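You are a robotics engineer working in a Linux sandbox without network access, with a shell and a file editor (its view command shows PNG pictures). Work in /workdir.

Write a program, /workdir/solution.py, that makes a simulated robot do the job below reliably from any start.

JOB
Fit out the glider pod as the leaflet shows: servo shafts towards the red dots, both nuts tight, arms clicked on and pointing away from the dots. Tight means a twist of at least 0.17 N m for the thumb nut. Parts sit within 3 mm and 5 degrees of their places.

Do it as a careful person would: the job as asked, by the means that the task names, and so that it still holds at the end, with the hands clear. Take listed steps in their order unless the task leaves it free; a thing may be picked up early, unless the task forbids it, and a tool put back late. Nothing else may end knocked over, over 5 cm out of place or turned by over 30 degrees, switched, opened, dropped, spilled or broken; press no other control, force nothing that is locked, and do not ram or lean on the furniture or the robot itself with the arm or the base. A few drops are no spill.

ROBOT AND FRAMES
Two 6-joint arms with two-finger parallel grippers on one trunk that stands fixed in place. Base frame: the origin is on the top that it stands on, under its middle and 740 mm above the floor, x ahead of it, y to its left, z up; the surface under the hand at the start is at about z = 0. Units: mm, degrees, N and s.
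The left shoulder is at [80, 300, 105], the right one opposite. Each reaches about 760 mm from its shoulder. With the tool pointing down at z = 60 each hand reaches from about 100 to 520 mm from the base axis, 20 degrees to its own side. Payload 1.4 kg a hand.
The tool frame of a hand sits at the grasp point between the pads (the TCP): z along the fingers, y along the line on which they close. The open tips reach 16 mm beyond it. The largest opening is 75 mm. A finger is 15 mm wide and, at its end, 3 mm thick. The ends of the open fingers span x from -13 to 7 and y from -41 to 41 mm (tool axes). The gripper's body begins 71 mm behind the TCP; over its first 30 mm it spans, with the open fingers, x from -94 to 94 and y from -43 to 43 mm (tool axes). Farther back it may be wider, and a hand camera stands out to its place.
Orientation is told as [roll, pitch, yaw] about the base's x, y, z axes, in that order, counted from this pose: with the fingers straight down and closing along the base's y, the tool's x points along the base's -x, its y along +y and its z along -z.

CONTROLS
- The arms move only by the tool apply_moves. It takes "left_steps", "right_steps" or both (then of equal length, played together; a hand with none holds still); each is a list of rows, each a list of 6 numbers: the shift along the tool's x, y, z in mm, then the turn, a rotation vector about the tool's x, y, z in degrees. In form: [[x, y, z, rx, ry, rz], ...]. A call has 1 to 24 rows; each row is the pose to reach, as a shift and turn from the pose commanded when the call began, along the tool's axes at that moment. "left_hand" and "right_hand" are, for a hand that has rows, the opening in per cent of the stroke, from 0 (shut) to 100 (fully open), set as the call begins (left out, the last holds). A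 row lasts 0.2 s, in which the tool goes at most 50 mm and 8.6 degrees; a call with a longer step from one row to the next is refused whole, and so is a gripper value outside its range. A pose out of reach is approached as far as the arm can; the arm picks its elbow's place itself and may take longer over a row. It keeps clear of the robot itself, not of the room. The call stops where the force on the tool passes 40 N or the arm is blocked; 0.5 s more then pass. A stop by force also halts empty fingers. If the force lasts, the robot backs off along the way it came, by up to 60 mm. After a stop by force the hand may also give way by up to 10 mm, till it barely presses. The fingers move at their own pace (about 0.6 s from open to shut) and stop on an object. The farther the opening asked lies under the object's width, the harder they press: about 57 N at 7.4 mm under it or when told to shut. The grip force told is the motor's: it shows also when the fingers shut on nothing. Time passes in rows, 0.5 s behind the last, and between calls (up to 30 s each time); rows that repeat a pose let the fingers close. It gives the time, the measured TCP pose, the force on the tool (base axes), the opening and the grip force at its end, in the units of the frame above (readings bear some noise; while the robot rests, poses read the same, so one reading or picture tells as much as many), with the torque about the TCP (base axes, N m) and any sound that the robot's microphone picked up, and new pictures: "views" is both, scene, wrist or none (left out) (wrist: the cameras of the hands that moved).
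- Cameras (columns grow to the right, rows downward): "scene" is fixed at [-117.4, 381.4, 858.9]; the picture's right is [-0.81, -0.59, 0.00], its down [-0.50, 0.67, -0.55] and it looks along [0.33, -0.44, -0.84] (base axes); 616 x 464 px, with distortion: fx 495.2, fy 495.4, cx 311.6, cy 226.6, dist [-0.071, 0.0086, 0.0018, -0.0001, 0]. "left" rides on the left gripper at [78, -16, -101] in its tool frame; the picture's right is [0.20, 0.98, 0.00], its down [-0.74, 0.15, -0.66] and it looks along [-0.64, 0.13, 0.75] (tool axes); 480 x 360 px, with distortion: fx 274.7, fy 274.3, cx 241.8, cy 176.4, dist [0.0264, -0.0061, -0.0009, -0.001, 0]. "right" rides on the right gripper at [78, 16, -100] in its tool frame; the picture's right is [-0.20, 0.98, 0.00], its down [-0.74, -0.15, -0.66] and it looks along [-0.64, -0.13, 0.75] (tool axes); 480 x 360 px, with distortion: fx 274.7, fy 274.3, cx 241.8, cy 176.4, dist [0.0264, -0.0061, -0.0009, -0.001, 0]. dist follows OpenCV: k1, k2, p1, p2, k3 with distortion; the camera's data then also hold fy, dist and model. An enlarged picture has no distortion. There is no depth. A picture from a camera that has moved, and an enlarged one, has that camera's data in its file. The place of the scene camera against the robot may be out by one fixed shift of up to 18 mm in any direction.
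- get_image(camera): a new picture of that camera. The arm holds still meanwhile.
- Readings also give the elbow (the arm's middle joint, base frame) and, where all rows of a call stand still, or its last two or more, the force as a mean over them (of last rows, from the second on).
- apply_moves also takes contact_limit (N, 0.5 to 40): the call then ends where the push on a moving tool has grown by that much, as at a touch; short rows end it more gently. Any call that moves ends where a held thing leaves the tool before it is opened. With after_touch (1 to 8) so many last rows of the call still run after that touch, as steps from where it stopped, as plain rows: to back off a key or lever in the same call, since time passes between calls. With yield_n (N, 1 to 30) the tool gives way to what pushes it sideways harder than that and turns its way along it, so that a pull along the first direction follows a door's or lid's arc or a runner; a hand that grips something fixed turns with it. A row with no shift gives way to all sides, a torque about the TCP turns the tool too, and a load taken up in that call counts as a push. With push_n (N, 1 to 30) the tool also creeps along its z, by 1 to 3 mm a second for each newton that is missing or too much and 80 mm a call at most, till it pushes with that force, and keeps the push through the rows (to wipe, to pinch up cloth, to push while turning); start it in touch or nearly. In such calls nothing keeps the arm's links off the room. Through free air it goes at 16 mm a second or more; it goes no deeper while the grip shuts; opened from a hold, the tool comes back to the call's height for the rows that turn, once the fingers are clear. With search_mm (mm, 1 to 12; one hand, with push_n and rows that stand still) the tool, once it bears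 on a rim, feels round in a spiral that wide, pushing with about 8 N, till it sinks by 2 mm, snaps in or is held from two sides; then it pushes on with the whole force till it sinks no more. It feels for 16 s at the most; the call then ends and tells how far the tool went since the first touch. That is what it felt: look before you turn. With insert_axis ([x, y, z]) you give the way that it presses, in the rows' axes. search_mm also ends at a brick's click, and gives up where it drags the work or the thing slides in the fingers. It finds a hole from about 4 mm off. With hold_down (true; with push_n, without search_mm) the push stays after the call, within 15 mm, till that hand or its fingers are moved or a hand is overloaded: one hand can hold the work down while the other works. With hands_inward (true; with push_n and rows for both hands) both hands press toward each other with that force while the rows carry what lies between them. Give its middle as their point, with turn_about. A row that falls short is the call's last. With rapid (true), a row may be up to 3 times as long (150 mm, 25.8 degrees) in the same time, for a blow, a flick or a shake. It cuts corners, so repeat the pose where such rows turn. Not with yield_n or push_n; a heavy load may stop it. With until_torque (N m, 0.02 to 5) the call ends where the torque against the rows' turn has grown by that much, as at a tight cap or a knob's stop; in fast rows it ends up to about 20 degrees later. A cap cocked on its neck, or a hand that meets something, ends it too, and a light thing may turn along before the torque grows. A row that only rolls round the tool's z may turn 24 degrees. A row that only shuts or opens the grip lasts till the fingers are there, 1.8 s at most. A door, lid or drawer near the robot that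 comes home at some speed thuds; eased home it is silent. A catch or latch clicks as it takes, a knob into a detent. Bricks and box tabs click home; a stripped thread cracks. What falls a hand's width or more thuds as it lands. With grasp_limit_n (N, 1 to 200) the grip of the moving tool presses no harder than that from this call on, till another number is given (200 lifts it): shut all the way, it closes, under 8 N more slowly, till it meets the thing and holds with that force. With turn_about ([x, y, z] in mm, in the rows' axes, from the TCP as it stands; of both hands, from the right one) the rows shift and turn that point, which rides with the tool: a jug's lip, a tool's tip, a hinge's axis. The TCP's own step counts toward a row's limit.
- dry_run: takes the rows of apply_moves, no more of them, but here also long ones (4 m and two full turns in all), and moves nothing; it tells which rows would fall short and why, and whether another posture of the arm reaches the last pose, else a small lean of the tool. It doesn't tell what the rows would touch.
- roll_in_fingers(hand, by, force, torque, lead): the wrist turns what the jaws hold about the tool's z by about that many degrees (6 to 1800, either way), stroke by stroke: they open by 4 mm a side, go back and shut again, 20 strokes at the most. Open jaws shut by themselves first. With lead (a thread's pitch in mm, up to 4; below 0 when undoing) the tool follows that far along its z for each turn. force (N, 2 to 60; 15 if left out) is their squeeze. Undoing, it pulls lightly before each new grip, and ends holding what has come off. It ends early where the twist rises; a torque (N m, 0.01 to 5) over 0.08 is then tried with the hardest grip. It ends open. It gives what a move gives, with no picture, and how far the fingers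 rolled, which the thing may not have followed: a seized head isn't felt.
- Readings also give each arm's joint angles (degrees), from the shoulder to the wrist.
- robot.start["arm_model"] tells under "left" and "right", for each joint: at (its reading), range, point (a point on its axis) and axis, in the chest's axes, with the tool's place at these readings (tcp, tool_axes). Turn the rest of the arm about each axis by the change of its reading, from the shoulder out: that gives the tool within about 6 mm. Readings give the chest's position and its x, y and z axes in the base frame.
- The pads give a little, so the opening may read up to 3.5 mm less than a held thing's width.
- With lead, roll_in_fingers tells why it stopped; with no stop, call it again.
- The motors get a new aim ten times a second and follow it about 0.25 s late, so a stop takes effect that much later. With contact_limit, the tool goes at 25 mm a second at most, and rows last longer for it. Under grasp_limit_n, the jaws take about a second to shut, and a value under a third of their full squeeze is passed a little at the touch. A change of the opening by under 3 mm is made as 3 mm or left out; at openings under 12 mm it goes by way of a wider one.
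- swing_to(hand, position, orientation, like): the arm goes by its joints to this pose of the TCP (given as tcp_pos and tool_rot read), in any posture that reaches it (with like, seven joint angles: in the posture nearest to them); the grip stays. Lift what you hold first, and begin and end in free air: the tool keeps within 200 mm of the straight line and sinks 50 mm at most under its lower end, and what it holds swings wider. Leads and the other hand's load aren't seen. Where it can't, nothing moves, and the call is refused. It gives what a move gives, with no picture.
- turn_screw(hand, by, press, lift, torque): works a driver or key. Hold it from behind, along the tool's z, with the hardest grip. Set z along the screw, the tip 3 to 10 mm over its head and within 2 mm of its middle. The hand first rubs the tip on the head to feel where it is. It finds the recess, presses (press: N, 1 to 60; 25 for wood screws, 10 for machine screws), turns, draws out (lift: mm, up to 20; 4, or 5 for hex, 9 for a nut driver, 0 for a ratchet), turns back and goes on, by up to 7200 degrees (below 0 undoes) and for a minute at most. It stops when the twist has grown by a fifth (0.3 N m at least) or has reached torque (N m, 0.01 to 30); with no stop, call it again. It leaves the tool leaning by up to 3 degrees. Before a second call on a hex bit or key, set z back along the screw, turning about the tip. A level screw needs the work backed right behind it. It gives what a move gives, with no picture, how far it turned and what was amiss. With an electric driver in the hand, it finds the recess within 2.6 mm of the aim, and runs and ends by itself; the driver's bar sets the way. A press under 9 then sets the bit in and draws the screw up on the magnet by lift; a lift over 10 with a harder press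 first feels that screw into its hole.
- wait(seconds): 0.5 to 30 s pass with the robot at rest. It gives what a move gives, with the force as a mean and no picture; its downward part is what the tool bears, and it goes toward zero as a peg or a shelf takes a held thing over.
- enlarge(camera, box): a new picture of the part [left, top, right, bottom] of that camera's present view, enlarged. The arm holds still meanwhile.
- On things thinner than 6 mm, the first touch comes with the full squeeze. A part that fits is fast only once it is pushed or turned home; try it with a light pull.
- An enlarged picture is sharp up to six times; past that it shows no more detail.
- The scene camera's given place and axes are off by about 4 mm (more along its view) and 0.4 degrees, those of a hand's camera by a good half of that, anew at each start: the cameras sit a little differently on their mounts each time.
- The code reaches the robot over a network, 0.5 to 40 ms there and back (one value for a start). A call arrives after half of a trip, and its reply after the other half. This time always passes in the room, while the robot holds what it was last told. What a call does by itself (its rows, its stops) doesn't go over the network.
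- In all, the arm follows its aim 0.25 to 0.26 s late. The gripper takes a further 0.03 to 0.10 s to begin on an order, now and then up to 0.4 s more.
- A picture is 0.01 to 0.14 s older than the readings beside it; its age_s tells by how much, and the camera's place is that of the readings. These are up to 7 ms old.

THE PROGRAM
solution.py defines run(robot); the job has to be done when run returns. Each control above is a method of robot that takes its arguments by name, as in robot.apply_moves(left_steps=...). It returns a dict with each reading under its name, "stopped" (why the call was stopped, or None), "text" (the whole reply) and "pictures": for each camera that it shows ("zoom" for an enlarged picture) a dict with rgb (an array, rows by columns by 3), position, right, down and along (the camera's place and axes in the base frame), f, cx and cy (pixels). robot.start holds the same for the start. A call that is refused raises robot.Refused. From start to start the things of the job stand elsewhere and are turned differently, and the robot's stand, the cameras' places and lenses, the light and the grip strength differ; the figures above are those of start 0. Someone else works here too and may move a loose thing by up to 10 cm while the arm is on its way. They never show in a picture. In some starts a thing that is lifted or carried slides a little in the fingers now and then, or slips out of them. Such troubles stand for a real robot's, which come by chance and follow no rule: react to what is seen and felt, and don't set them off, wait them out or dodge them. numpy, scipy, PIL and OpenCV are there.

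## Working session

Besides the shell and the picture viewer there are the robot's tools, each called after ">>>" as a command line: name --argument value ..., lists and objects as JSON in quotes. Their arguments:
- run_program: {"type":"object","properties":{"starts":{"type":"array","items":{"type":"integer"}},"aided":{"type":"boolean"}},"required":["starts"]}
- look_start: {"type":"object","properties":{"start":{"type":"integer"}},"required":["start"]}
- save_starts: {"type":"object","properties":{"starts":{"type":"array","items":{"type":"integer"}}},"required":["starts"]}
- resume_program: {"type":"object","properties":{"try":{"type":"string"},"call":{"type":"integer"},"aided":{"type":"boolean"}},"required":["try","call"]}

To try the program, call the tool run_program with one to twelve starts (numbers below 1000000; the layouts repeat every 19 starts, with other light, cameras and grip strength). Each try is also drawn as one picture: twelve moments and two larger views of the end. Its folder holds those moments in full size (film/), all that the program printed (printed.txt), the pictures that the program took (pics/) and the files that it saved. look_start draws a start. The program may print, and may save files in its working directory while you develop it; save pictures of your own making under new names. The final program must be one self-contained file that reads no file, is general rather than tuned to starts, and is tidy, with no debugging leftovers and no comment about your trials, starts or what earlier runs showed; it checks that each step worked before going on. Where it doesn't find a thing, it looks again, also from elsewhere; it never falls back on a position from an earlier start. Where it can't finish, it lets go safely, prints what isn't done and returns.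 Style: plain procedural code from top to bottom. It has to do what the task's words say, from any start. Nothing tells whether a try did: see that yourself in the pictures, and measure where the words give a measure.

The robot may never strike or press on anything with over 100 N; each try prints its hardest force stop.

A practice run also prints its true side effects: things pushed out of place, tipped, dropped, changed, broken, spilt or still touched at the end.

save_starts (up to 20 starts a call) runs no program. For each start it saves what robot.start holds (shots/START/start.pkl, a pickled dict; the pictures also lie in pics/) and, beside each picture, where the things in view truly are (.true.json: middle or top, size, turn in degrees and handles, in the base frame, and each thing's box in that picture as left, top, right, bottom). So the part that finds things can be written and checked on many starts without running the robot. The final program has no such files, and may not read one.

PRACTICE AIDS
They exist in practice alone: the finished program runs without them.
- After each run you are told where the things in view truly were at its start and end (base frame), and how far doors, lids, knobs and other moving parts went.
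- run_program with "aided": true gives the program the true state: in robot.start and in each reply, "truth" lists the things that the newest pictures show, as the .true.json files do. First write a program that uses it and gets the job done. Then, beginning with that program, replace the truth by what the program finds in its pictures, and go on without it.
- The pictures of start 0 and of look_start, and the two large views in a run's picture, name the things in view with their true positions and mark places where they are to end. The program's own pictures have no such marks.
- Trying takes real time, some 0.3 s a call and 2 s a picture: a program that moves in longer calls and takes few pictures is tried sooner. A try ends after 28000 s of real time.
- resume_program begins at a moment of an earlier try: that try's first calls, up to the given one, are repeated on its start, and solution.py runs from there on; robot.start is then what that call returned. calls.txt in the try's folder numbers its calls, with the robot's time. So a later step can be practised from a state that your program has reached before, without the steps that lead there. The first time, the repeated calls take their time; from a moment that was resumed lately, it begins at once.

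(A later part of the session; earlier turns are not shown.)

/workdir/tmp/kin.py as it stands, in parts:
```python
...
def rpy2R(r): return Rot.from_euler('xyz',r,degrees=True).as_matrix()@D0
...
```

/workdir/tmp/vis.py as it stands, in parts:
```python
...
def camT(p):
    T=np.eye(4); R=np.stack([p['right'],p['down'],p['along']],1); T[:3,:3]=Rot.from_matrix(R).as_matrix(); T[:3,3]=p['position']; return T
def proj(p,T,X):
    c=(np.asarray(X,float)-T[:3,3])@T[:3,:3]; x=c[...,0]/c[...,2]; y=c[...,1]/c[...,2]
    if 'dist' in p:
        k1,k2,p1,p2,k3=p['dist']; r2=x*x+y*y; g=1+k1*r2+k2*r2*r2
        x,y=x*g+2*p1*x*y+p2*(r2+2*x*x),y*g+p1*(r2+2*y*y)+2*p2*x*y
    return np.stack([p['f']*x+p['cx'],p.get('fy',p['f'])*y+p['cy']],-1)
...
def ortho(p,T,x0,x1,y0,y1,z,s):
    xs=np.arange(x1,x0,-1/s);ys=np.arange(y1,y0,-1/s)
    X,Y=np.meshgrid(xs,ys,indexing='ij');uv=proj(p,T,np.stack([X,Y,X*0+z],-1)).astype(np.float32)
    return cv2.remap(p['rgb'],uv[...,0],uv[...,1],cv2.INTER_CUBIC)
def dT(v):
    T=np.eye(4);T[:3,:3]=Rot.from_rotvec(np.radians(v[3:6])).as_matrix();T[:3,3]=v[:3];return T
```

```bash
cd /workdir && cat >> tmp/vis.py <<'E'
from scipy.ndimage import map_coordinates
def seg(a,b,step=2.0,trim=1.0):
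    a=np.array(a,float);b=np.array(b,float);return a,b
def line(a,b,n,trim=0.1):
    a=np.array(a,float);b=np.array(b,float);t=np.linspace(trim,1-trim,n)[:,None]
    d=(b-a)/np.linalg.norm(b-a);return np.c_[a+(b-a)*t,np.tile(d,(n,1))]
def poly(pts,z,n=8):
    return np.vstack([line([*pts[i],z],[*pts[(i+1)%len(pts)],z],n) for i in range(len(pts))])
def rect(cx,cy,a,b,z,n=8): return poly([(cx-a,cy-b),(cx+a,cy-b),(cx+a,cy+b),(cx-a,cy+b)],z,n)
def circ(cx,cy,r,z,n=12,a0=0,a1=360):
    t=np.radians(a0+(a1-a0)*(np.arange(n)+.5)/n);return np.c_[cx+r*np.cos(t),cy+r*np.sin(t),t*0+z,-np.sin(t),np.cos(t),t*0]
def search(p,T,M,w,rng,thr=8):
    # M: points+tangents, ccw seen from above; w: rgb weight, positive= brighter inside
    uv=proj(p,T,M[:,:3]);t=proj(p,T,M[:,:3]+0.1*M[:,3:6])-uv;t/=np.linalg.norm(t,axis=1)[:,None]
    n=np.c_[t[:,1],-t[:,0]]  # inward
    s=np.arange(-rng-1.5,rng+1.51,0.5)
    g=p['rgb'].astype(np.float32)
    prof=0
    for k in (-1,0,1):
        q=uv[:,None]+n[:,None]*s[None,:,None]+k*t[:,None]
        q=q.astype(np.float32)
        prof=prof+cv2.remap(g,q[...,0],q[...,1],cv2.INTER_LINEAR,borderMode=cv2.BORDER_REPLICATE)/3
    v=np.einsum('nsc,nc->ns',prof,w)
    d=v[:,4:]-v[:,:-4];ss=s[2:-2]
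    i=1+np.argmax(d[:,1:-1]*(1-0.3*(ss[1:-1]/rng)**2),1);r=np.arange(len(M))
    a,b,c=d[r,i-1],d[r,i],d[r,i+1]
    o=ss[i]+0.25*np.clip((a-c)/np.minimum(a-2*b+c,-1e-6),-2,2)
    H,W=g.shape[:2]
    ok=(b>thr)&(uv[:,0]>3)&(uv[:,0]<W-4)&(uv[:,1]>3)&(uv[:,1]<H-4)&(((M[:,:3]-T[:3,3])@T[:3,2])>10)
    return uv+n*o[:,None],n,ok
def draw(p,T,X,sc=2,col=(255,0,255)):
    im=cv2.resize(p['rgb'],None,fx=sc,fy=sc,interpolation=cv2.INTER_CUBIC)
    X=X[((X-T[:3,3])@T[:3,2])>10]
    for u in (proj(p,T,X)+.5)*sc-.5:
        if abs(u).max()<5000: cv2.circle(im,(int(u[0]*8),int(u[1]*8)),8,col,-1,cv2.LINE_AA,3)
    return im
E
cat > tmp/ba.py <<'E'
import sys;sys.path.insert(0,'tmp')
from vis import *
from scipy.sparse import lil_matrix
log=pickle.load(open('runs/005_start1/log.pkl','rb'))
par=dict(px=285.5,py=0,pz=56,a=20.4,b=10.4,pitch=45,dx=31,dr=3,sy=90,wr=7,wz=2.5,bx=17.5,by0=123,by1=182,bz=0,fa=20.7,fb=10.7,fp=45,fh=90,fr=3.2,fw=28,fl=100.5,fe=11,fs=64,
  hx=334,hy=-263,hz=8,ha=80,hb=38,ar=6,ax=10.5,az=26,pyaw=0)
names=list(par)
L=np.array([.33,.33,.33]);RED=np.array([1,-1,0.])
def model(v):
    d=type('o',(),dict(zip(names,v)));o=[]
    for k in(-1,0,1):
        o+=[(rect(d.px,d.py+k*d.pitch,d.a,d.b,d.pz),-L*1),(circ(d.px+d.dx,d.py+k*d.pitch,d.dr,d.pz),np.array([0,-1,0]))]
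        o+=[(rect(414,-85+k*d.fp,d.fa,d.fb,20),-RED)]
        o+=[(circ(334+52*k+d.ax,-243,d.ar,d.az,8,-80,80),L)]
    for k in(-1,1):
        o+=[(circ(414,-85+k*d.fh,d.fr,20),-RED),(circ(d.px,d.py+k*d.sy,d.wr,d.pz+d.wz),np.array([-.5,-.5,1.5]))]
    o+=[(rect(d.px,d.py+(d.by0+d.by1)/2,d.bx,(d.by1-d.by0)/2,d.pz+d.bz),np.array([-1,0,0]))]
    o+=[(poly([(414+x,-85+y) for x,y in[(d.fw,-d.fs),(d.fw,d.fs),(d.fe,d.fl),(-d.fe,d.fl),(-d.fw,d.fs),(-d.fw,-d.fs),(-d.fe,-d.fl),(d.fe,-d.fl)]],20),RED)]
    return np.vstack([m for m,w in o]),np.vstack([np.tile(w,(len(m),1)) for m,w in o]),np.concatenate([[i]*len(m) for i,(m,w) in enumerate(o)])
v=np.array([par[n] for n in names],float)
views=[0,1,2,3,4,5,6,9,14,15,16,17,18]
from scipy.optimize import minimize
M,W,G=model(v)
def fitpose(l,T,rngs):
    p=l['pics'][0]
    for rng in rngs:
        q,n,ok=search(p,T,M,W,rng,20)
        f=lambda x:np.r_[((proj(p,T@dT(x),M[ok,:3])-q[ok])*n[ok]).sum(1),x*0.05]
        s=least_squares(f,np.zeros(6),loss='cauchy',f_scale=max(.5,rng/5));T=T@dT(s.x)
    q,n,ok=search(p,T,M,W,2,20);r=((proj(p,T,M[:,:3])-q)*n).sum(1)
    return T,(ok&(abs(r)<1)).sum()
Ts={}
for i in views:
    T0=camT(log[i]['pics'][0]['rgb'] is None or log[i]['pics'][0])
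    c=[fitpose(log[i],T0@dT([0,0,0,a,b,0]),[16,12,8,5,3,2]) for a in(-3,0,3) for b in(-3,0,3)]
    T,s=max(c,key=lambda x:x[1]);Ts[i]=T
    print(i,s,T[:3,3]-T0[:3,3],np.degrees(Rot.from_matrix(T[:3,:3]@T0[:3,:3].T).as_rotvec()))
pickle.dump(Ts,open('tmp/Ts.pkl','wb'))
ims=[draw(log[i]['pics'][0],Ts[i],M[:,:3],1) for i in views[:12]]
Image.fromarray(np.vstack([np.hstack(ims[k:k+4]) for k in(0,4,8)])).save('tmp/a.png')
E
python3 tmp/ba.py
```

```text
0 256 [ 1.28  2.11 -7.44] [-2.01 -1.09 -0.57]
1 206 [ 2.66  1.15 -6.87] [-2.12 -0.87 -0.72]
2 269 [ 1.16  0.8  -7.97] [-1.66 -1.3  -0.75]
3 252 [ 0.29  3.83 -2.03] [-1.69 -1.4  -0.7 ]
4 272 [-1.56  4.04 -2.08] [-1.55 -1.69 -0.82]
5 147 [-1.74  6.3  -0.71] [-2.39 -1.37 -0.86]
6 160 [ 2.06  2.71 -5.95] [-2.44 -0.38 -0.7 ]
9 272 [ 3.95 -0.33 -5.78] [-1.17 -1.51 -0.99]
14 314 [-4.61 -4.27 -1.1 ] [-0.44 -1.55  1.74]
15 268 [-5.77 -5.86 -3.86] [-0.76 -1.4   1.8 ]
16 302 [-6.   -2.07 -0.45] [-0.42 -1.17  1.82]
17 279 [-0.75 -6.06 -4.98] [-0.15 -1.8   1.75]
18 160 [ 0.94 -4.09 -4.3 ] [-0.15 -1.88  1.71]
```

View /workdir/tmp/a.png

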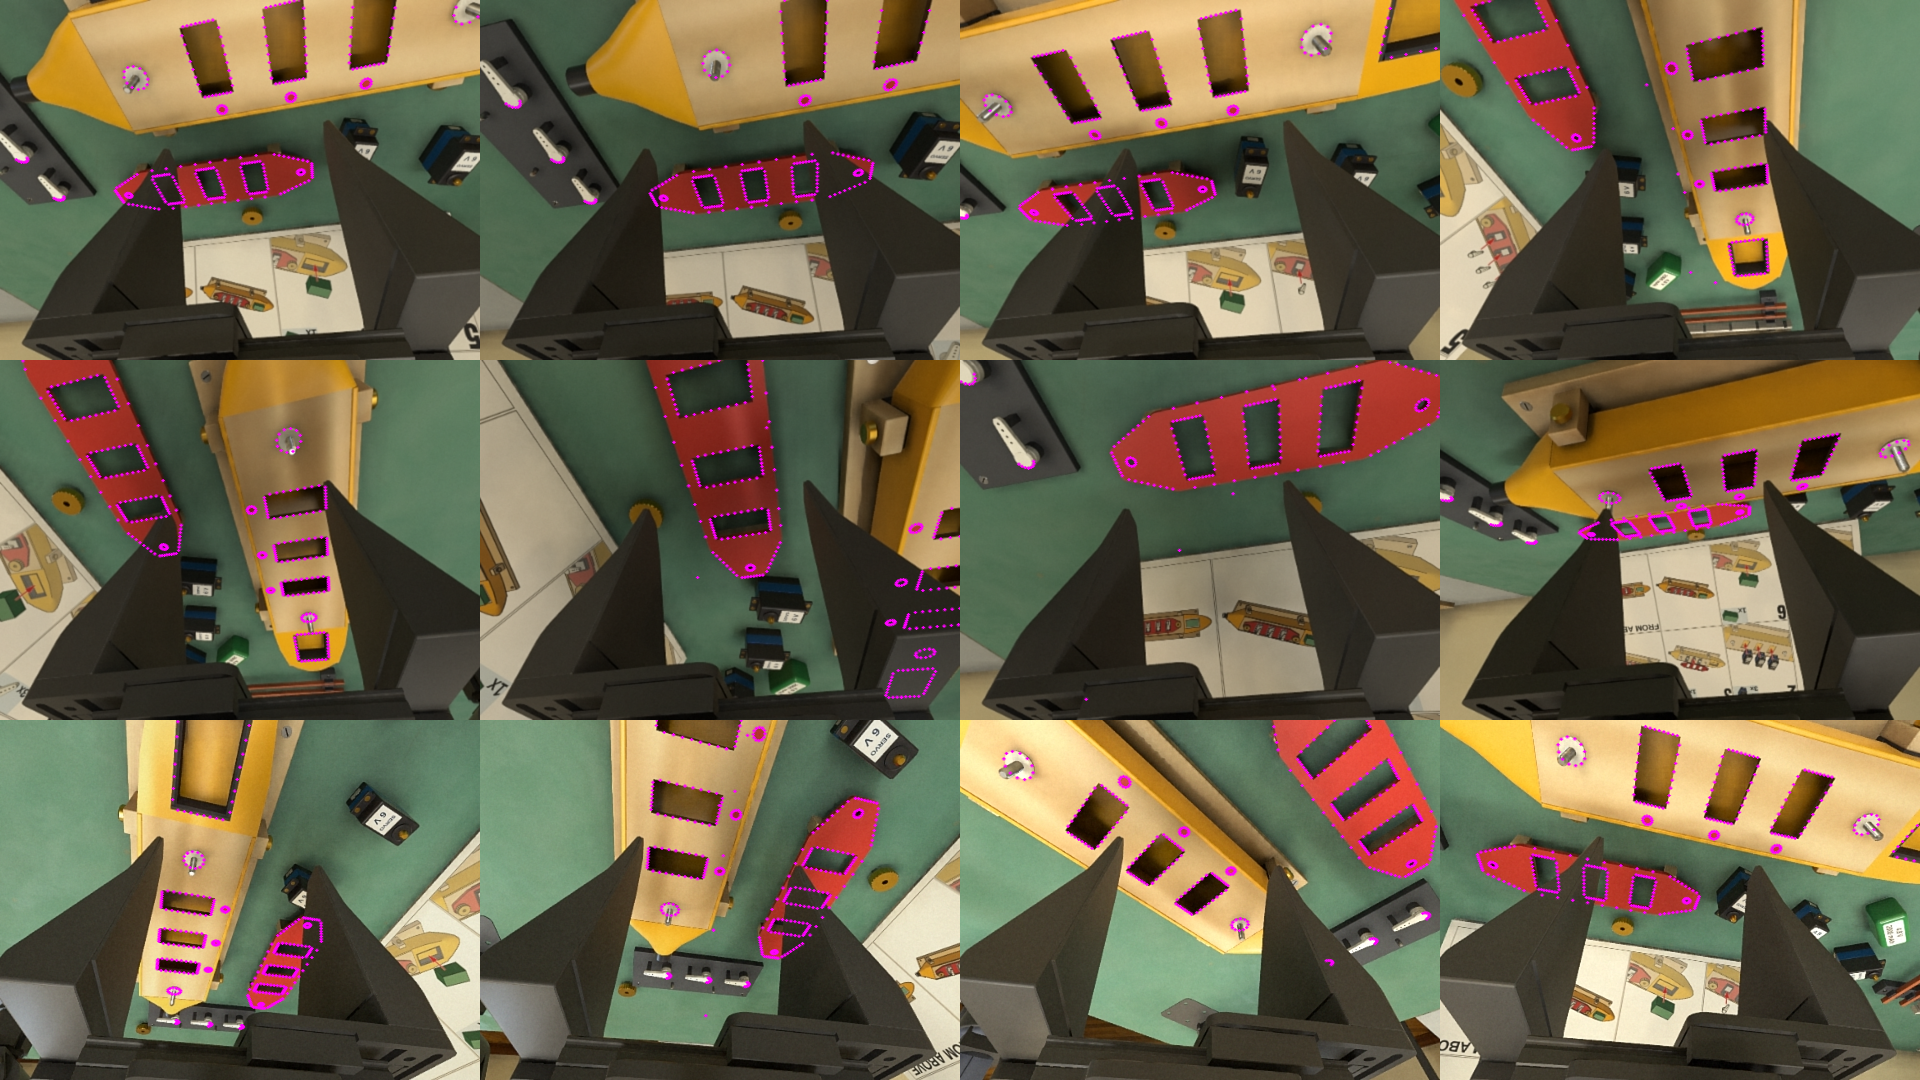

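```bash
cd /workdir && python3 - <<'E'
s=open('tmp/vis.py').read()
s=s.replace("r2=x*x+y*y; g=","r2=np.minimum(x*x+y*y,2); g=")
open('tmp/vis.py','w').write(s)
s=open('tmp/ba.py').read()
s=s[:s.index("Ts={}")]
s=s.replace("bx=17.5,by0=123,by1=182","bx=18,by0=122,by1=182")
s+='''
Ts=pickle.load(open('tmp/Ts.pkl','rb'))
free=[n for n in names if n not in('hx','hy','hz','ha','hb','pyaw','fp','az')]
fi=[names.index(n) for n in free]
for rng in(8,5,3,2,2):
    M,W,G=model(v);obs=[]
    for k,i in enumerate(views):
        for p in log[i]['pics'][1:]:
            q,n,ok=search(p,Ts[i],M,W,rng,25);obs.append((k,p,q[ok],n[ok],ok))
    def f(x):
        vv=v.copy();vv[fi]=x[:len(fi)];M=model(vv)[0]
        return np.concatenate([((proj(p,Ts[views[k]]@dT(x[len(fi)+6*k:][:6]),M[ok,:3])-q)*n).sum(1) for k,p,q,n,ok in obs])
    s=least_squares(f,np.r_[v[fi],np.zeros(6*len(views))],loss='cauchy',f_scale=rng/5,max_nfev=8)
    v[fi]=s.x[:len(fi)]
    for k,i in enumerate(views):Ts[i]=Ts[i]@dT(s.x[len(fi)+6*k:][:6])
    print(rng,np.median(abs(s.fun)),len(s.fun))
print({n:round(float(x),2) for n,x in zip(names,v)})
pickle.dump(Ts,open('tmp/Ts2.pkl','wb'))
for i in views:
    T0=camT(log[i]['pics'][0]);T=Ts[i]
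    print(i,T[:3,3]-T0[:3,3],np.degrees(Rot.from_matrix(T[:3,:3]@T0[:3,:3].T).as_rotvec()))
M,W,G=model(v)
ims=[draw(log[i]['pics'][j],Ts[i],M[:,:3],1) for i,j in[(0,1),(4,3),(18,2),(14,3),(6,2),(9,1)]]
Image.fromarray(np.vstack([np.hstack(ims[k:k+3]) for k in(0,3)])).save('tmp/a.png')
'''
open('tmp/ba2.py','w').write(s)
E
time python3 tmp/ba2.py
```

```text
8 0.17862991026979191 4511
5 0.13294521129689124 4469
3 0.11665049579326262 4389
2 0.10703746654656097 4360
2 0.10887843792977625 4355
{'px': 284.99, 'py': 0.08, 'pz': 56.34, 'a': 20.33, 'b': 10.33, 'pitch': 45.05, 'dx': 31.07, 'dr': 2.61, 'sy': 90.1, 'wr': 6.99, 'wz': 1.54, 'bx': 18.44, 'by0': 122.2, 'by1': 182.18, 'bz': -0.02, 'fa': 20.66, 'fb': 10.67, 'fp': 45.0, 'fh': 90.04, 'fr': 3.0, 'fw': 28.07, 'fl': 101.13, 'fe': 11.1, 'fs': 64.12, 'hx': 334.0, 'hy': -263.0, 'hz': 8.0, 'ha': 80.0, 'hb': 38.0, 'ar': 7.77, 'ax': 7.44, 'az': 26.0, 'pyaw': 0.0}
0 [ 0.46  1.75 -7.46] [-1.89 -1.15 -0.59]
1 [ 1.77  0.8  -6.95] [-1.97 -0.92 -0.79]
2 [ 0.84  1.24 -8.42] [-1.86 -1.27 -0.74]
3 [-0.89  3.79 -2.21] [-1.64 -1.63 -0.82]
4 [-0.94  4.26 -1.31] [-1.71 -1.47 -0.71]
5 [-0.74  4.42 -1.41] [-1.85 -1.05 -0.81]
6 [ 1.54  1.58 -6.53] [-2.1  -0.48 -0.75]
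9 [ 3.65 -0.41 -5.73] [-1.06 -1.5  -1.07]
14 [-5.39 -5.15 -1.56] [-0.43 -1.52  1.79]
15 [-6.4  -6.07 -3.17] [-0.6  -1.4   1.78]
16 [-6.82 -2.07  0.12] [-0.31 -1.28  1.88]
17 [-1.42 -5.64 -5.09] [-0.27 -1.87  1.69]
18 [-0.11 -4.44 -4.14] [-0.09 -1.98  1.82]
real	0m7.910s
user	0m11.760s
sys	0m0.120s
```

```bash
cd /workdir && cat >> tmp/vis.py <<'E'
def og(p,T,x0,x1,y0,y1,z,s,step=10,O=None):
    if O is not None: T=np.linalg.inv(O)@T
    im=ortho(p,T,x0,x1,y0,y1,z,s)
    for x in range(int(np.ceil(x0/step))*step,int(x1)+1,step):
        r=int(round((x1-x)*s));cv2.line(im,(0,r),(8,r),(255,0,255),1);cv2.putText(im,str(x),(9,r+4),0,.35,(255,0,255))
        for y in range(int(np.ceil(y0/step))*step,int(y1)+1,step):
            c=int(round((y1-y)*s));cv2.circle(im,(c,r),1,(0,255,255),-1)
    for y in range(int(np.ceil(y0/step))*step,int(y1)+1,step*2):
        c=int(round((y1-y)*s));cv2.putText(im,str(y),(c-8,10),0,.35,(255,0,255))
    return im
def pose(x,y,z,yaw): return dT([x,y,z,0,0,yaw])
def tile(ims,n,out='/workdir/tmp/a.png'):
    h=max(i.shape[0] for i in ims);w=max(i.shape[1] for i in ims)
    M=np.zeros((h*((len(ims)+n-1)//n),w*n,3),np.uint8)
    for k,i in enumerate(ims): M[k//n*h:k//n*h+i.shape[0],k%n*w:k%n*w+i.shape[1]]=i
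    Image.fromarray(M).save(out)
E
cat > tmp/t2.py <<'E'
import sys;sys.path.insert(0,'tmp')
from vis import *
log=pickle.load(open('runs/005_start1/log.pkl','rb'));Ts=pickle.load(open('tmp/Ts2.pkl','rb'))
O=pose(285,0,0,0)
g=lambda i,j,*a:og(log[i]['pics'][j],Ts[i],*a,O=O)
tile([g(18,2,-50,50,70,220,56.3,5),g(14,3,-50,50,70,220,56.3,5),g(1,1,-50,50,-200,-50,56.3,5),g(4,3,-50,50,-160,-10,56.3,5)],2)
E
python3 tmp/t2.py
```

```text
(no output)
```

View /workdir/tmp/a.png

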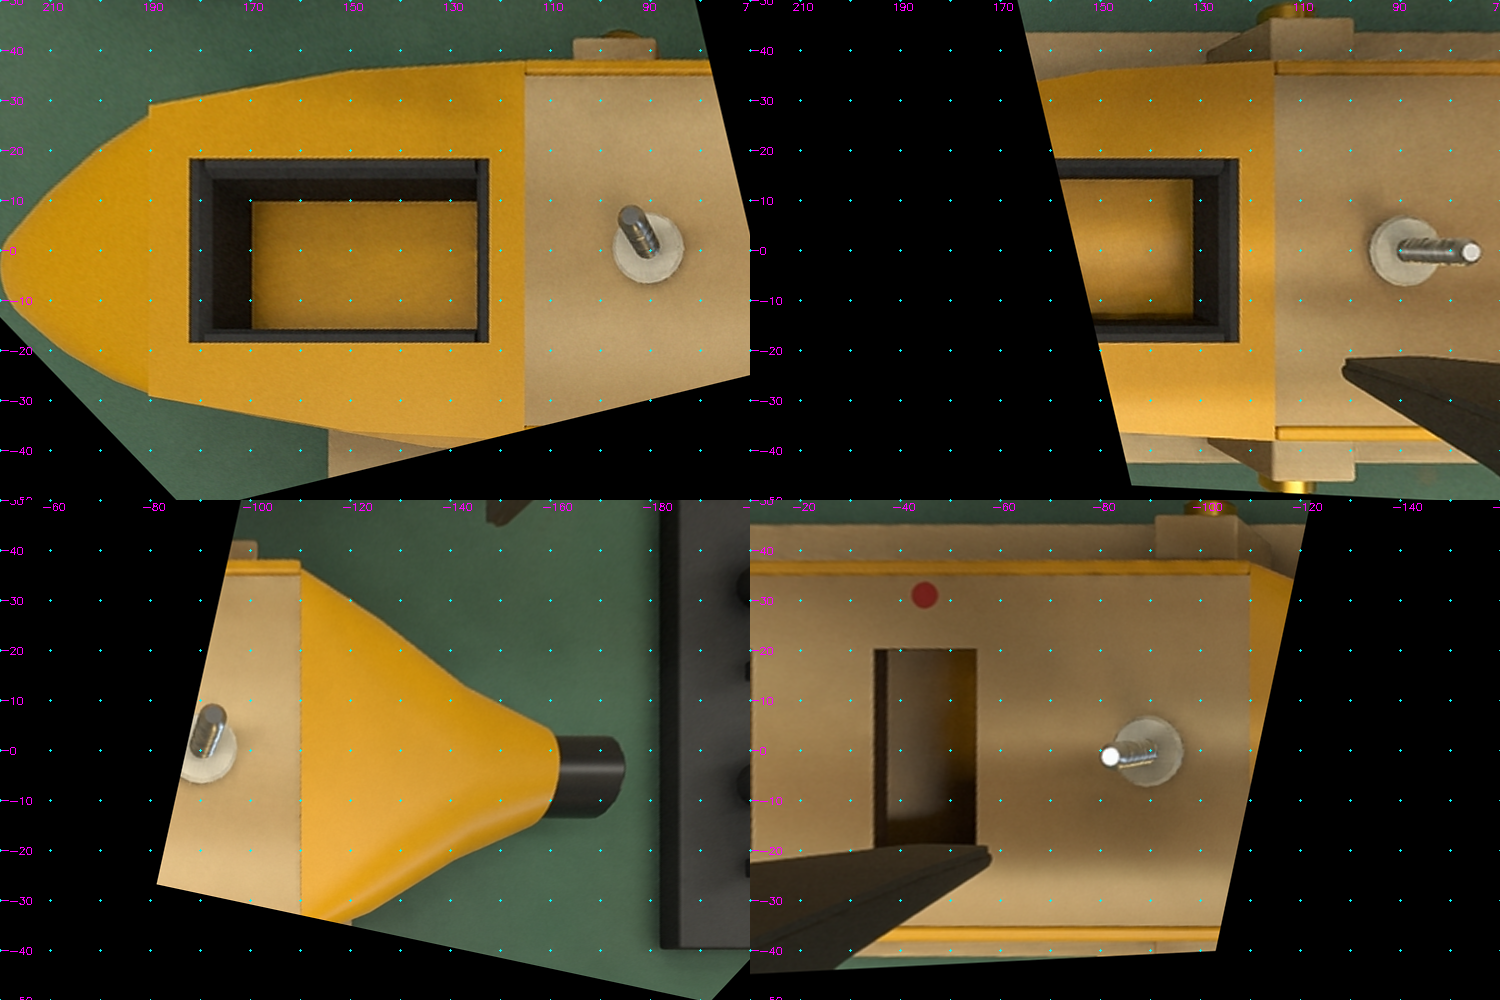

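```bash
cd /workdir && cat > solution.py <<'E'
import numpy as np, pickle, time
np.set_printoptions(precision=2,suppress=True,linewidth=200)
def run(robot):
    log=[]
    fr=[t for t in robot.start['truth'] if t['name']=='clamp frame'][0]['centre']
    px,py=fr[0]-129,fr[1]+85
    rng=np.random.default_rng(1)
    def look(h,p,o,zooms=()):
        try: r=robot.swing_to(hand=h,position=[float(x) for x in p],orientation=[float(x) for x in o])
        except robot.Refused as e:
            return False
        r=robot.wait(seconds=0.5)
        pics=[robot.get_image(camera=h)['pictures'][h]]
        r.pop('truth',None)
        log.append(dict(h=h,p=p,o=o,r=r,pics=pics,pod=(px,py),frame=fr,start={k:v for k,v in robot.start.items() if k!='pictures'}))
        return True
    for h,sg in(('right',-1),('left',1)):
        n=0
        for k in range(120):
            yaw=-sg*rng.uniform(-50,150)
            c,s=np.cos(np.radians(yaw)),np.sin(np.radians(yaw))
            d=rng.uniform(-30,50)
            p=[px+rng.uniform(-20,60)-d*c,py+rng.uniform(-110,130)-d*s,rng.uniform(105,150)]
            n+=look(h,p,[rng.uniform(-6,6),rng.uniform(-8,5),yaw])
            if n>=30:break
        look(h,[300,sg*320,130],[0,0,0]); log.pop()
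    pickle.dump(log,open('log.pkl','wb'))
E
```

```text
(no output)
```

>>> run_program --starts '[0,4,9]' --aided true

```text
start 0: the program ran to its end; ended at 143 s after 196 calls; force stops 0; side effects: none; picture: runs/006_start0/film.png
truly, at the start (base frame, mm): standard servo middle [398.0, -132.0, 23.0], turned -71.0 degrees; standard servo middle [329.0, 180.0, 23.0], turned -80.0 degrees; standard servo middle [324.0, 120.0, 23.0], turned 137.0 degrees; clamp frame middle [314.0, -85.0, 18.0], turned -90.0 degrees; receiver battery middle [245.0, 281.0, 15.0], turned -135.0 degrees; servo arm middle [182.0, -243.0, 21.0], turned -90.0 degrees; servo arm middle [234.0, -243.0, 21.0], turned -90.0 degrees; servo arm middle [286.0, -243.0, 21.0], turned -90.0 degrees; thumb nut middle [404.0, -300.0, 7.0], turned 134.0 degrees; thumb nut middle [226.0, -365.0, 7.0], turned -72.0 degrees; top spar middle [294.0, 343.0, 15.0], turned 0.0 degrees; top spar middle [294.0, 374.0, 15.0], turned 0.0 degrees; trailing edge strip middle [294.0, 405.0, 18.0], turned 0.0 degrees; leading edge strip middle [294.0, 436.0, 20.0], turned 0.0 degrees; slotted spar middle [294.0, 467.0, 19.0], turned 0.0 degrees; slotted spar middle [294.0, 498.0, 19.0], turned 0.0 degrees
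truly, at the end (base frame, mm): standard servo middle [398.0, -132.0, 23.0], turned -71.0 degrees; standard servo middle [329.0, 180.0, 23.0], turned -80.0 degrees; standard servo middle [324.0, 120.0, 23.0], turned 137.0 degrees; clamp frame middle [314.0, -85.0, 18.0], turned -90.0 degrees; receiver battery middle [245.0, 281.0, 15.0], turned -135.0 degrees; servo arm middle [182.0, -243.0, 21.0], turned -90.0 degrees; servo arm middle [234.0, -243.0, 21.0], turned -90.0 degrees; servo arm middle [286.0, -243.0, 21.0], turned -90.0 degrees; thumb nut middle [404.0, -300.0, 7.0], turned 134.0 degrees; thumb nut middle [226.0, -365.0, 7.0], turned -72.0 degrees; top spar middle [294.0, 343.0, 15.0], turned 0.0 degrees; top spar middle [294.0, 374.0, 15.0], turned 0.0 degrees; trailing edge strip middle [294.0, 405.0, 18.0], turned 0.0 degrees; leading edge strip middle [294.0, 436.0, 20.0], turned 0.0 degrees; slotted spar middle [294.0, 467.0, 19.0], turned 0.0 degrees; slotted spar middle [294.0, 498.0, 19.0], turned 0.0 degrees

start 4: the program ran to its end; ended at 142 s after 260 calls; force stops 0; side effects: none; picture: runs/006_start4/film.png
truly, at the start (base frame, mm): standard servo middle [403.0, -26.0, 23.0], turned 162.0 degrees; standard servo middle [346.0, 158.0, 23.0], turned -53.0 degrees; standard servo middle [477.0, 23.0, 23.0], turned -149.0 degrees; clamp frame middle [414.0, -185.0, 18.0], turned -90.0 degrees; receiver battery middle [487.0, 98.0, 15.0], turned 79.0 degrees; servo arm middle [282.0, -343.0, 21.0], turned -90.0 degrees; servo arm middle [334.0, -343.0, 21.0], turned -90.0 degrees; servo arm middle [386.0, -343.0, 21.0], turned -90.0 degrees; thumb nut middle [466.0, -384.0, 7.0], turned 119.0 degrees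; thumb nut middle [221.0, -276.0, 7.0], turned 153.0 degrees; trailing edge strip middle [394.0, 305.0, 18.0], turned 0.0 degrees; top spar middle [394.0, 274.0, 15.0], turned 0.0 degrees; leading edge strip middle [394.0, 336.0, 20.0], turned 0.0 degrees; top spar middle [394.0, 243.0, 15.0], turned 0.0 degrees; slotted spar middle [394.0, 367.0, 19.0], turned 0.0 degrees; slotted spar middle [394.0, 398.0, 19.0], turned 0.0 degrees
truly, at the end (base frame, mm): standard servo middle [403.0, -26.0, 23.0], turned 162.0 degrees; standard servo middle [346.0, 158.0, 23.0], turned -53.0 degrees; standard servo middle [477.0, 23.0, 23.0], turned -149.0 degrees; clamp frame middle [414.0, -185.0, 18.0], turned -90.0 degrees; receiver battery middle [487.0, 98.0, 15.0], turned 79.0 degrees; servo arm middle [282.0, -343.0, 21.0], turned -90.0 degrees; servo arm middle [334.0, -343.0, 21.0], turned -90.0 degrees; servo arm middle [386.0, -343.0, 21.0], turned -90.0 degrees; thumb nut middle [466.0, -384.0, 7.0], turned 119.0 degrees; thumb nut middle [221.0, -276.0, 7.0], turned 153.0 degrees; leading edge strip middle [394.0, 336.0, 20.0], turned 0.0 degrees; trailing edge strip middle [394.0, 305.0, 18.0], turned 0.0 degrees; slotted spar middle [394.0, 367.0, 19.0], turned 0.0 degrees; top spar middle [394.0, 274.0, 15.0], turned 0.0 degrees; slotted spar middle [394.0, 398.0, 19.0], turned 0.0 degrees; top spar middle [394.0, 243.0, 15.0], turned 0.0 degrees

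start 9: the program ran to its end; ended at 124 s after 267 calls; force stops 0; side effects: none; picture: runs/006_start9/film.png
truly, at the start (base frame, mm): standard servo middle [529.0, 341.0, 23.0], turned -118.0 degrees; standard servo middle [430.0, 380.0, 23.0], turned 89.0 degrees; standard servo middle [406.0, 174.0, 23.0], turned -73.0 degrees; clamp frame middle [414.0, 15.0, 18.0], turned -90.0 degrees; receiver battery middle [493.0, 171.0, 15.0], turned 129.0 degrees; servo arm middle [282.0, -143.0, 21.0], turned -90.0 degrees; servo arm middle [334.0, -143.0, 21.0], turned -90.0 degrees; servo arm middle [386.0, -143.0, 21.0], turned -90.0 degrees; thumb nut middle [352.0, -281.0, 7.0], turned 131.0 degrees; thumb nut middle [488.0, -92.0, 7.0], turned 81.0 degrees; top spar middle [394.0, 443.0, 15.0], turned 0.0 degrees; top spar middle [394.0, 474.0, 15.0], turned 0.0 degrees; trailing edge strip middle [394.0, 505.0, 18.0], turned 0.0 degrees; leading edge strip middle [394.0, 536.0, 20.0], turned 0.0 degrees; slotted spar middle [394.0, 567.0, 19.0], turned 0.0 degrees; slotted spar middle [394.0, 598.0, 19.0], turned 0.0 degrees
truly, at the end (base frame, mm): standard servo middle [529.0, 341.0, 23.0], turned -118.0 degrees; standard servo middle [430.0, 380.0, 23.0], turned 89.0 degrees; standard servo middle [406.0, 174.0, 23.0], turned -73.0 degrees; clamp frame middle [414.0, 15.0, 18.0], turned -90.0 degrees; receiver battery middle [493.0, 171.0, 15.0], turned 129.0 degrees; servo arm middle [282.0, -143.0, 21.0], turned -90.0 degrees; servo arm middle [334.0, -143.0, 21.0], turned -90.0 degrees; servo arm middle [386.0, -143.0, 21.0], turned -90.0 degrees; thumb nut middle [352.0, -281.0, 7.0], turned 131.0 degrees; thumb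 nut middle [488.0, -92.0, 7.0], turned 81.0 degrees; top spar middle [394.0, 443.0, 15.0], turned 0.0 degrees; top spar middle [394.0, 474.0, 15.0], turned 0.0 degrees; trailing edge strip middle [394.0, 505.0, 18.0], turned 0.0 degrees; leading edge strip middle [394.0, 536.0, 20.0], turned 0.0 degrees; slotted spar middle [394.0, 567.0, 19.0], turned 0.0 degrees; slotted spar middle [394.0, 598.0, 19.0], turned 0.0 degrees
```

```bash
ls /workdir/runs
```

```text
002_start1
003_start1
004_start1
005_start1
006_start0
006_start4
006_start9
```

```bash
cd /workdir && cat > tmp/cal1.py <<'E'
import sys;sys.path.insert(0,'tmp')
from vis import *
L=np.array([.33,.33,.33]);RED=np.array([1,-1,0.])
def model(px,py):
    o=[];fx,fy=px+129,py-85;z=56.2
    for k in(-1,0,1):
        o+=[(rect(px,py+k*45,20.3,10.3,z),-L*1),(circ(px+31,py+k*45,2.6,z),np.array([0,-1,0]))]
        o+=[(rect(fx,fy+k*45,20.65,10.65,20,5),-RED)]
    for k in(-1,1):
        o+=[(circ(fx,fy+k*90,3,20),-RED),(circ(px,py+k*90,7,z+1.5),np.array([-.5,-.5,1.5]))]
    o+=[(rect(px,py+152,18.4,30,z),np.array([-1,0,0]))]
    o+=[(poly([(fx+x,fy+y) for x,y in[(28,-64),(28,64),(11,101),(-11,101),(-28,64),(-28,-64),(-11,-101),(11,-101)]],20),RED)]
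    return np.vstack([m for m,w in o]),np.vstack([np.tile(w,(len(m),1)) for m,w in o])
def fitpose(p,T,rngs,M,W):
    for rng in rngs:
        q,n,ok=search(p,T,M,W,rng,20)
        f=lambda x:np.r_[((proj(p,T@dT(x),M[ok,:3])-q[ok])*n[ok]).sum(1),x*0.05]
        s=least_squares(f,np.zeros(6),loss='cauchy',f_scale=max(.3,rng/5),max_nfev=6);T=T@dT(s.x)
    q,n,ok=search(p,T,M,W,2,20);r=((proj(p,T,M[:,:3])-q)*n).sum(1)
    return T,(ok&(abs(r)<.7)).sum(),s.jac.T@s.jac
if __name__=='__main__':
  for run in sys.argv[1:]:
    log=pickle.load(open(f'runs/{run}/log.pkl','rb'));out=[]
    M,W=model(*log[0]['pod'])
    for i,l in enumerate(log):
        p=l['pics'][0];T0=camT(p)
        c=[fitpose(p,T0@dT([0,0,0,a,b,0]),[16,10,6,3],M,W) for a in(-4,0,4) for b in(-4,0,4)]
        T,s,H=max(c,key=lambda x:x[1]);T,s,H=fitpose(p,T,[2,2],M,W)
        out.append(dict(h=l['h'],r=l['r'],T0=T0,T=T,s=s,H=H,start=l['start']))
        if i%6==0:print(run,l['h'],i,s,T[:3,3]-T0[:3,3],np.degrees(Rot.from_matrix(T[:3,:3]@T0[:3,:3].T).as_rotvec()))
    pickle.dump(out,open(f'tmp/cal_{run}.pkl','wb'))
E
export OMP_NUM_THREADS=1; time python3 tmp/cal1.py 006_start0 006_start4 006_start9
```

```text
006_start0 right 0 207 [ 6.    4.39 -7.31] [-2.6  -1.22 -2.37]
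006_start0 right 6 235 [-3.51  1.65  1.67] [-2.89 -1.43 -2.39]
006_start0 right 12 190 [ 6.78  3.49 -5.43] [-2.6  -0.59 -2.32]
006_start0 right 18 186 [-3.83 -6.01  0.67] [-2.81 -1.32 -2.54]
006_start0 right 24 220 [ 10.78  -1.6  -11.8 ] [-2.19 -1.78 -2.47]
006_start0 left 30 178 [-2.78 -3.17 -8.58] [ 1.47 -1.63 -0.12]
006_start0 left 36 248 [-2.92 -3.14 -3.53] [ 1.41 -1.95  0.04]
006_start0 left 42 244 [-2.94 -3.35 -5.04] [ 1.33 -1.93 -0.07]
006_start0 left 48 240 [-1.82 -2.48 -8.9 ] [ 1.5  -1.67 -0.02]
006_start0 left 54 251 [-3.31 -3.93 -6.5 ] [ 1.34 -1.98 -0.19]
006_start4 right 0 205 [ 2.33 -5.71  5.33] [-0.57  1.19 -0.18]
006_start4 right 6 240 [ 5.74 -5.62  1.61] [ 0.22  1.77 -0.03]
006_start4 right 12 212 [-1.84 -1.16  5.97] [ 0.13  1.13 -0.18]
006_start4 right 18 202 [ 6.9  -6.89  2.83] [-0.11  1.75 -0.38]
006_start4 right 24 227 [-0.84 -2.98  6.08] [-0.03  1.1  -0.42]
006_start4 left 30 217 [ 1.47  0.59 -1.66] [2.85 0.84 0.35]
006_start4 left 36 222 [1.46 3.19 3.62] [3.03 0.51 0.51]
006_start4 left 42 158 [ 3.1   0.49 -4.49] [2.79 1.02 0.33]
006_start4 left 48 257 [2.97 6.79 1.86] [3.26 0.62 0.55]
006_start4 left 54 223 [3.73 5.4  2.65] [2.93 0.67 0.51]
006_start9 right 0 219 [-0.71 -0.86 -1.75] [-1.28  0.47 -1.27]
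006_start9 right 6 170 [ 0.4  -0.41 -2.05] [-1.13  0.24 -1.44]
006_start9 right 12 212 [-0.81 -1.35 -1.04] [-1.32  0.36 -1.26]
006_start9 right 18 205 [ 2.62 -4.42 -0.21] [-1.49  0.71 -1.37]
006_start9 right 24 214 [ 3.76 -4.09 -0.92] [-1.35  0.9  -1.35]
006_start9 left 30 168 [ 1.13  3.21 -2.27] [1.59 0.08 0.48]
006_start9 left 36 247 [ 1.77 -2.66 -5.36] [ 2.38 -0.16  0.33]
006_start9 left 42 187 [ 0.77 -2.21 -2.61] [1.76 0.55 0.22]
006_start9 left 48 243 [-1.79 -0.38  0.94] [1.62 0.43 0.36]
006_start9 left 54 206 [-0.42 -0.04  0.36] [2.02 0.27 0.17]
real	0m34.569s
user	0m34.324s
sys	0m0.140s
```

```bash
cd /workdir && cat > tmp/cal2.py <<'E'
import sys;sys.path.insert(0,'tmp')
from vis import *
from kin import rpy2R,fk
def toolT(r,h):
    T=np.eye(4);T[:3,:3]=rpy2R(r[h+'_tool_rot']);T[:3,3]=r[h+'_tcp_pos'];return T
def axes(m,q):
    R=np.eye(3);t=np.array([0,0,105.]);o=[]
    for i in (0,1,3,4,5,6):
        a=np.array(m['axis'][i]);a/=np.linalg.norm(a);p=np.array(m['point'][i])
        o.append((R@p+t,R@a));Ri=Rot.from_rotvec(a*np.radians(q[i]-m['at'][i])).as_matrix()
        t=t+R@(p-Ri@p);R=R@Ri
    return o
def tw(p,a,c): # 1 deg about axis, at point c
    return np.r_[np.cross(a,c-p)*np.pi/180,a]
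def design(l,mode):
    h=l['h'];m=l['start']['arm_model'][h];q=l['r'][h+'_joint angles'];ax=axes(m,q);c=l['T0'][:3,3];Rc=l['T0'][:3,:3]
    cols={}
    for i,(p,a) in enumerate(ax): cols[f'q{i+1}']=tw(p,a,c)
    for i in range(3):
        cols[f'cp{i}']=np.r_[Rc[:,i],0,0,0];cols[f'cr{i}']=np.r_[0,0,0,Rc[:,i]]
    if 'base' in mode:
        for i in range(3):
            cols[f'bp{i}']=np.r_[np.eye(3)[i],0,0,0]
        for i in range(2):cols[f'br{i}']=tw(ax[0][0],np.eye(3)[i],c)
    Tt=toolT(l['r'],h);com=Tt[:3,3]+Tt[:3,:3]@[-35,0,-120]
    masses=[(1,(ax[1][0]+ax[2][0])/2,1.3),(2,(ax[2][0]+ax[3][0])/2,1.0),(3,ax[4][0],.45),(4,ax[5][0],.4),(5,com,.8)]
    tau=[sum(np.cross(x-p,[0,0,-9.81*ms])@a/1000 for j,x,ms in masses if j>=i) for i,(p,a) in enumerate(ax)]
    if 'sag' in mode:
        for i in(1,2,3,4): cols[f's{i+1}']=tw(*ax[i],c)*tau[i]
    if 'gain' in mode:
        qq=[q[i]-m['at'][i] for i in (0,1,3,4,5,6)]
        for i in range(6): cols[f'g{i+1}']=tw(*ax[i],c)*qq[i]/57
    if 'bl' in mode:
        for i in range(6): cols[f'b{i+1}']=tw(*ax[i],c)*l['dir'][i]
    if 'tilt' in mode:
        for i,(p,a) in enumerate(ax):
            if i==0: continue
            u=np.cross(a,ax[i-1][0]-p+1e-3);u/=np.linalg.norm(u);v=np.cross(a,u)
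            cols[f't{i+1}a']=tw(p,u,c);cols[f't{i+1}b']=tw(p,v,c)
    return cols,tau
if __name__=='__main__':
 for run in ('006_start0','006_start4','006_start9'):
  D=pickle.load(open(f'tmp/cal_{run}.pkl','rb'))
  for h in('right','left'):
    d=[l for l in D if l['h']==h];prev=d[0]['start'][h+'_joint angles']
    for l in d:
        q=l['r'][h+'_joint angles'];l['dir']=np.sign(np.delete(np.array(q)-prev,2));prev=q
    d=[l for l in d if l['s']>150]
    C=np.array([np.linalg.inv(toolT(l['r'],h))@l['T0'] for l in d]);print(run,h,len(d),'cam in tool',C[:,:3,3].mean(0),C[:,:3,3].std(0))
    y=np.array([np.r_[l['T'][:3,3]-l['T0'][:3,3],np.degrees(Rot.from_matrix(l['T'][:3,:3]@l['T0'][:3,:3].T).as_rotvec())] for l in d])
    w=np.array([1,1,1,3,3,3])
    for mode in([],['sag'],['sag','bl'],['sag','base','bl'],['sag','gain','bl','base']):
        cs=[design(l,mode)[0] for l in d];A=np.array([np.array(list(c.values())).T for c in cs])
        n=A.shape[2];reg=np.diag([0.1 if not k.startswith('cr') else 1 for k in cs[0]])
        x=np.linalg.lstsq(np.vstack([(A*w[:,None]).reshape(-1,n),reg]),np.r_[(y*w).ravel(),np.zeros(n)],rcond=None)[0]
        print('  ',mode,(y-A@x).std(0))
        if mode==['sag','bl']:print('     ',' '.join(f'{k}={v:.2f}' for k,v in zip(cs[0],x)))
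E
python3 tmp/cal2.py
```

```text
006_start0 right 28 cam in tool [  78.66   16.19 -101.04] [0.27 0.49 0.1 ]
   [] [0.76 0.68 0.56 0.15 0.12 0.12]
   ['sag'] [0.72 0.58 0.54 0.12 0.07 0.12]
   ['sag', 'bl'] [0.62 0.52 0.51 0.12 0.08 0.09]
      q1=-0.20 q2=0.52 q3=-0.88 q4=1.01 q5=2.35 q6=2.22 cp0=1.89 cr0=0.13 cp1=2.44 cr1=0.19 cp2=2.54 cr2=0.16 s2=0.03 s3=0.17 s4=1.42 s5=-0.38 b1=-0.08 b2=-0.05 b3=-0.04 b4=0.05 b5=-0.08 b6=0.01
   ['sag', 'base', 'bl'] [0.34 0.26 0.17 0.05 0.06 0.05]
   ['sag', 'gain', 'bl', 'base'] [0.34 0.26 0.17 0.05 0.05 0.05]
006_start0 left 27 cam in tool [  77.59  -15.71 -100.45] [0.5  0.66 0.15]
   [] [1.03 0.5  0.56 0.13 0.11 0.11]
   ['sag'] [0.99 0.51 0.43 0.1  0.08 0.11]
   ['sag', 'bl'] [0.85 0.47 0.42 0.1  0.09 0.1 ]
      q1=1.11 q2=0.10 q3=1.86 q4=-0.60 q5=2.25 q6=0.98 cp0=-0.64 cr0=0.05 cp1=-0.54 cr1=0.07 cp2=2.01 cr2=-0.02 s2=0.05 s3=-0.25 s4=1.00 s5=0.85 b1=-0.09 b2=-0.04 b3=-0.01 b4=-0.02 b5=-0.05 b6=-0.01
   ['sag', 'base', 'bl'] [0.28 0.19 0.19 0.04 0.07 0.06]
   ['sag', 'gain', 'bl', 'base'] [0.29 0.18 0.18 0.04 0.06 0.06]
006_start4 right 27 cam in tool [  78.23   15.8  -101.24] [0.5  0.39 0.12]
   [] [0.49 0.79 0.61 0.11 0.14 0.11]
   ['sag'] [0.47 0.76 0.44 0.13 0.12 0.11]
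   ['sag', 'bl'] [0.46 0.58 0.42 0.13 0.13 0.08]
      q1=-0.80 q2=1.16 q3=-2.08 q4=0.88 q5=-0.78 q6=-0.61 cp0=-2.54 cr0=-0.15 cp1=-0.06 cr1=0.01 cp2=-6.51 cr2=0.12 s2=-0.02 s3=0.25 s4=1.11 s5=1.84 b1=-0.09 b2=0.00 b3=0.02 b4=0.04 b5=-0.02 b6=-0.04
   ['sag', 'base', 'bl'] [0.43 0.39 0.26 0.06 0.09 0.08]
   ['sag', 'gain', 'bl', 'base'] [0.41 0.37 0.24 0.06 0.08 0.06]
006_start4 left 26 cam in tool [  78.83  -15.56 -100.38] [0.76 0.37 0.21]
   [] [0.63 0.68 0.68 0.11 0.11 0.09]
   ['sag'] [0.61 0.68 0.58 0.11 0.11 0.09]
   ['sag', 'bl'] [0.51 0.56 0.49 0.12 0.11 0.09]
      q1=-0.52 q2=1.53 q3=-2.92 q4=1.41 q5=1.09 q6=-0.09 cp0=-1.46 cr0=0.08 cp1=3.72 cr1=-0.03 cp2=-6.75 cr2=-0.03 s2=0.01 s3=0.50 s4=0.24 s5=-0.57 b1=-0.07 b2=-0.02 b3=0.08 b4=0.00 b5=-0.03 b6=0.00
   ['sag', 'base', 'bl'] [0.44 0.29 0.29 0.07 0.09 0.08]
   ['sag', 'gain', 'bl', 'base'] [0.41 0.31 0.29 0.07 0.09 0.07]
006_start9 right 23 cam in tool [  78.15   15.85 -101.28] [0.57 0.29 0.17]
   [] [0.55 0.47 0.41 0.11 0.09 0.1 ]
   ['sag'] [0.55 0.43 0.4  0.08 0.07 0.1 ]
   ['sag', 'bl'] [0.52 0.32 0.38 0.07 0.06 0.09]
      q1=-0.28 q2=0.23 q3=-2.01 q4=0.49 q5=0.39 q6=0.96 cp0=-2.91 cr0=-0.08 cp1=1.02 cr1=-0.02 cp2=-3.78 cr2=0.11 s2=0.05 s3=0.35 s4=1.01 s5=0.47 b1=-0.05 b2=-0.03 b3=0.01 b4=0.03 b5=-0.00 b6=0.01
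   ['sag', 'base', 'bl'] [0.45 0.27 0.27 0.06 0.06 0.08]
   ['sag', 'gain', 'bl', 'base'] [0.43 0.27 0.24 0.05 0.06 0.08]
006_start9 left 27 cam in tool [  78.54  -15.76 -100.41] [0.93 0.76 0.17]
   [] [0.58 0.79 0.93 0.23 0.11 0.13]
   ['sag'] [0.61 0.79 0.86 0.23 0.11 0.13]
   ['sag', 'bl'] [0.5  0.75 0.78 0.22 0.1  0.12]
      q1=0.12 q2=1.39 q3=-2.55 q4=0.68 q5=1.29 q6=0.34 cp0=-2.12 cr0=-0.03 cp1=-0.48 cr1=0.27 cp2=0.60 cr2=0.15 s2=-0.05 s3=0.40 s4=0.34 s5=-0.70 b1=-0.09 b2=0.10 b3=0.02 b4=-0.01 b5=-0.05 b6=-0.00
   ['sag', 'base', 'bl'] [0.32 0.4  0.3  0.09 0.09 0.1 ]
   ['sag', 'gain', 'bl', 'base'] [0.31 0.37 0.28 0.09 0.08 0.1 ]
```

```bash
cd /workdir && cat > tmp/cal3.py <<'E'
import sys;sys.path.insert(0,'tmp')
from cal2 import *
D=pickle.load(open(f'tmp/cal_006_start9.pkl','rb'))
for l in D[30:46]:
    h=l['h'];Tt=toolT(l['r'],h);C=np.linalg.inv(Tt)@l['T0']
    p,R=fk(l['start']['arm_model'][h],l['r'][h+'_joint angles'])
    print(l['r'][h+'_tcp_pos'],l['r'][h+'_tool_rot'][2],C[:3,3],np.degrees(Rot.from_matrix(C[:3,:3]).as_rotvec()),p-Tt[:3,3],np.degrees(Rot.from_matrix(R@Tt[:3,:3].T).as_rotvec()))
E
python3 tmp/cal3.py
```

```text
[296.9, 138.4, 135.5] -149.6 [  79.04  -16.97 -100.24] [-34.36 -28.04  74.65] [ 0.17 -0.11 -0.05] [0.03 0.03 0.  ]
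[262.0, 41.2, 147.8] -58.8 [  79.02  -15.58 -100.26] [-34.39 -27.94  74.6 ] [-0.    0.2   0.06] [ 0.02 -0.06  0.02]
[331.8, 203.1, 133.6] -136.9 [  79.22  -16.66 -100.35] [-34.37 -27.97  74.64] [-0.24  0.12 -0.33] [-0.02  0.01  0.02]
[259.1, 35.4, 106.5] -13.7 [  78.04  -15.17 -100.13] [-34.3  -27.9   74.65] [ 0.24 -0.2  -0.14] [-0.03 -0.05 -0.03]
[279.4, 216.8, 129.0] -141.1 [  79.65  -16.92 -100.48] [-34.35 -27.99  74.59] [0.32 0.03 0.05] [-0.07 -0.01  0.05]
[306.3, 206.0, 120.3] 26.1 [  77.15  -15.35 -100.4 ] [-34.34 -27.93  74.69] [0.44 0.18 0.21] [ 0.   -0.1   0.04]
[237.1, 52.1, 141.8] -14.7 [  78.18  -14.66 -100.42] [-34.35 -27.98  74.67] [-0.14  0.27  0.31] [-0.05 -0.01 -0.09]
[321.3, 219.7, 130.4] -23.7 [  78.16  -15.05 -100.57] [-34.3  -27.92  74.61] [ 0.35  0.06 -0.05] [0.01 0.01 0.1 ]
[372.0, 191.1, 118.0] -126.8 [  79.53  -16.6  -100.59] [-34.37 -27.95  74.62] [-0.18 -0.01 -0.18] [0.   0.03 0.05]
[295.3, 174.2, 125.5] -112.2 [  79.65  -16.44 -100.51] [-34.38 -27.96  74.61] [-0.3  -0.03  0.31] [-0.04  0.02  0.01]
[271.4, 84.0, 129.1] -7.0 [  77.78  -14.83 -100.2 ] [-34.34 -27.94  74.6 ] [0.14 0.22 0.15] [-0.03  0.    0.13]
[281.4, 137.4, 128.1] -115.6 [  79.44  -16.56 -100.89] [-34.35 -28.    74.61] [-0.17  0.01  0.34] [0.02 0.   0.  ]
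[263.9, 178.6, 106.9] -13.7 [  78.1   -14.78 -100.36] [-34.36 -27.95  74.62] [ 0.16  0.18 -0.19] [ 0.03 -0.03 -0.05]
[255.0, 76.3, 149.4] -45.4 [  78.95  -15.21 -100.33] [-34.34 -27.92  74.61] [-0.15 -0.13 -0.17] [ 0.01  0.04 -0.01]
[270.5, 30.1, 147.1] 37.7 [  76.87  -15.64 -100.45] [-34.34 -27.86  74.67] [ 0.1  -0.09 -0.37] [ 0.02  0.07 -0.04]
[333.4, 64.0, 119.6] 37.7 [  77.33  -15.68 -100.12] [-34.36 -27.95  74.59] [0.01 0.2  0.05] [ 0.04 -0.04  0.04]
```

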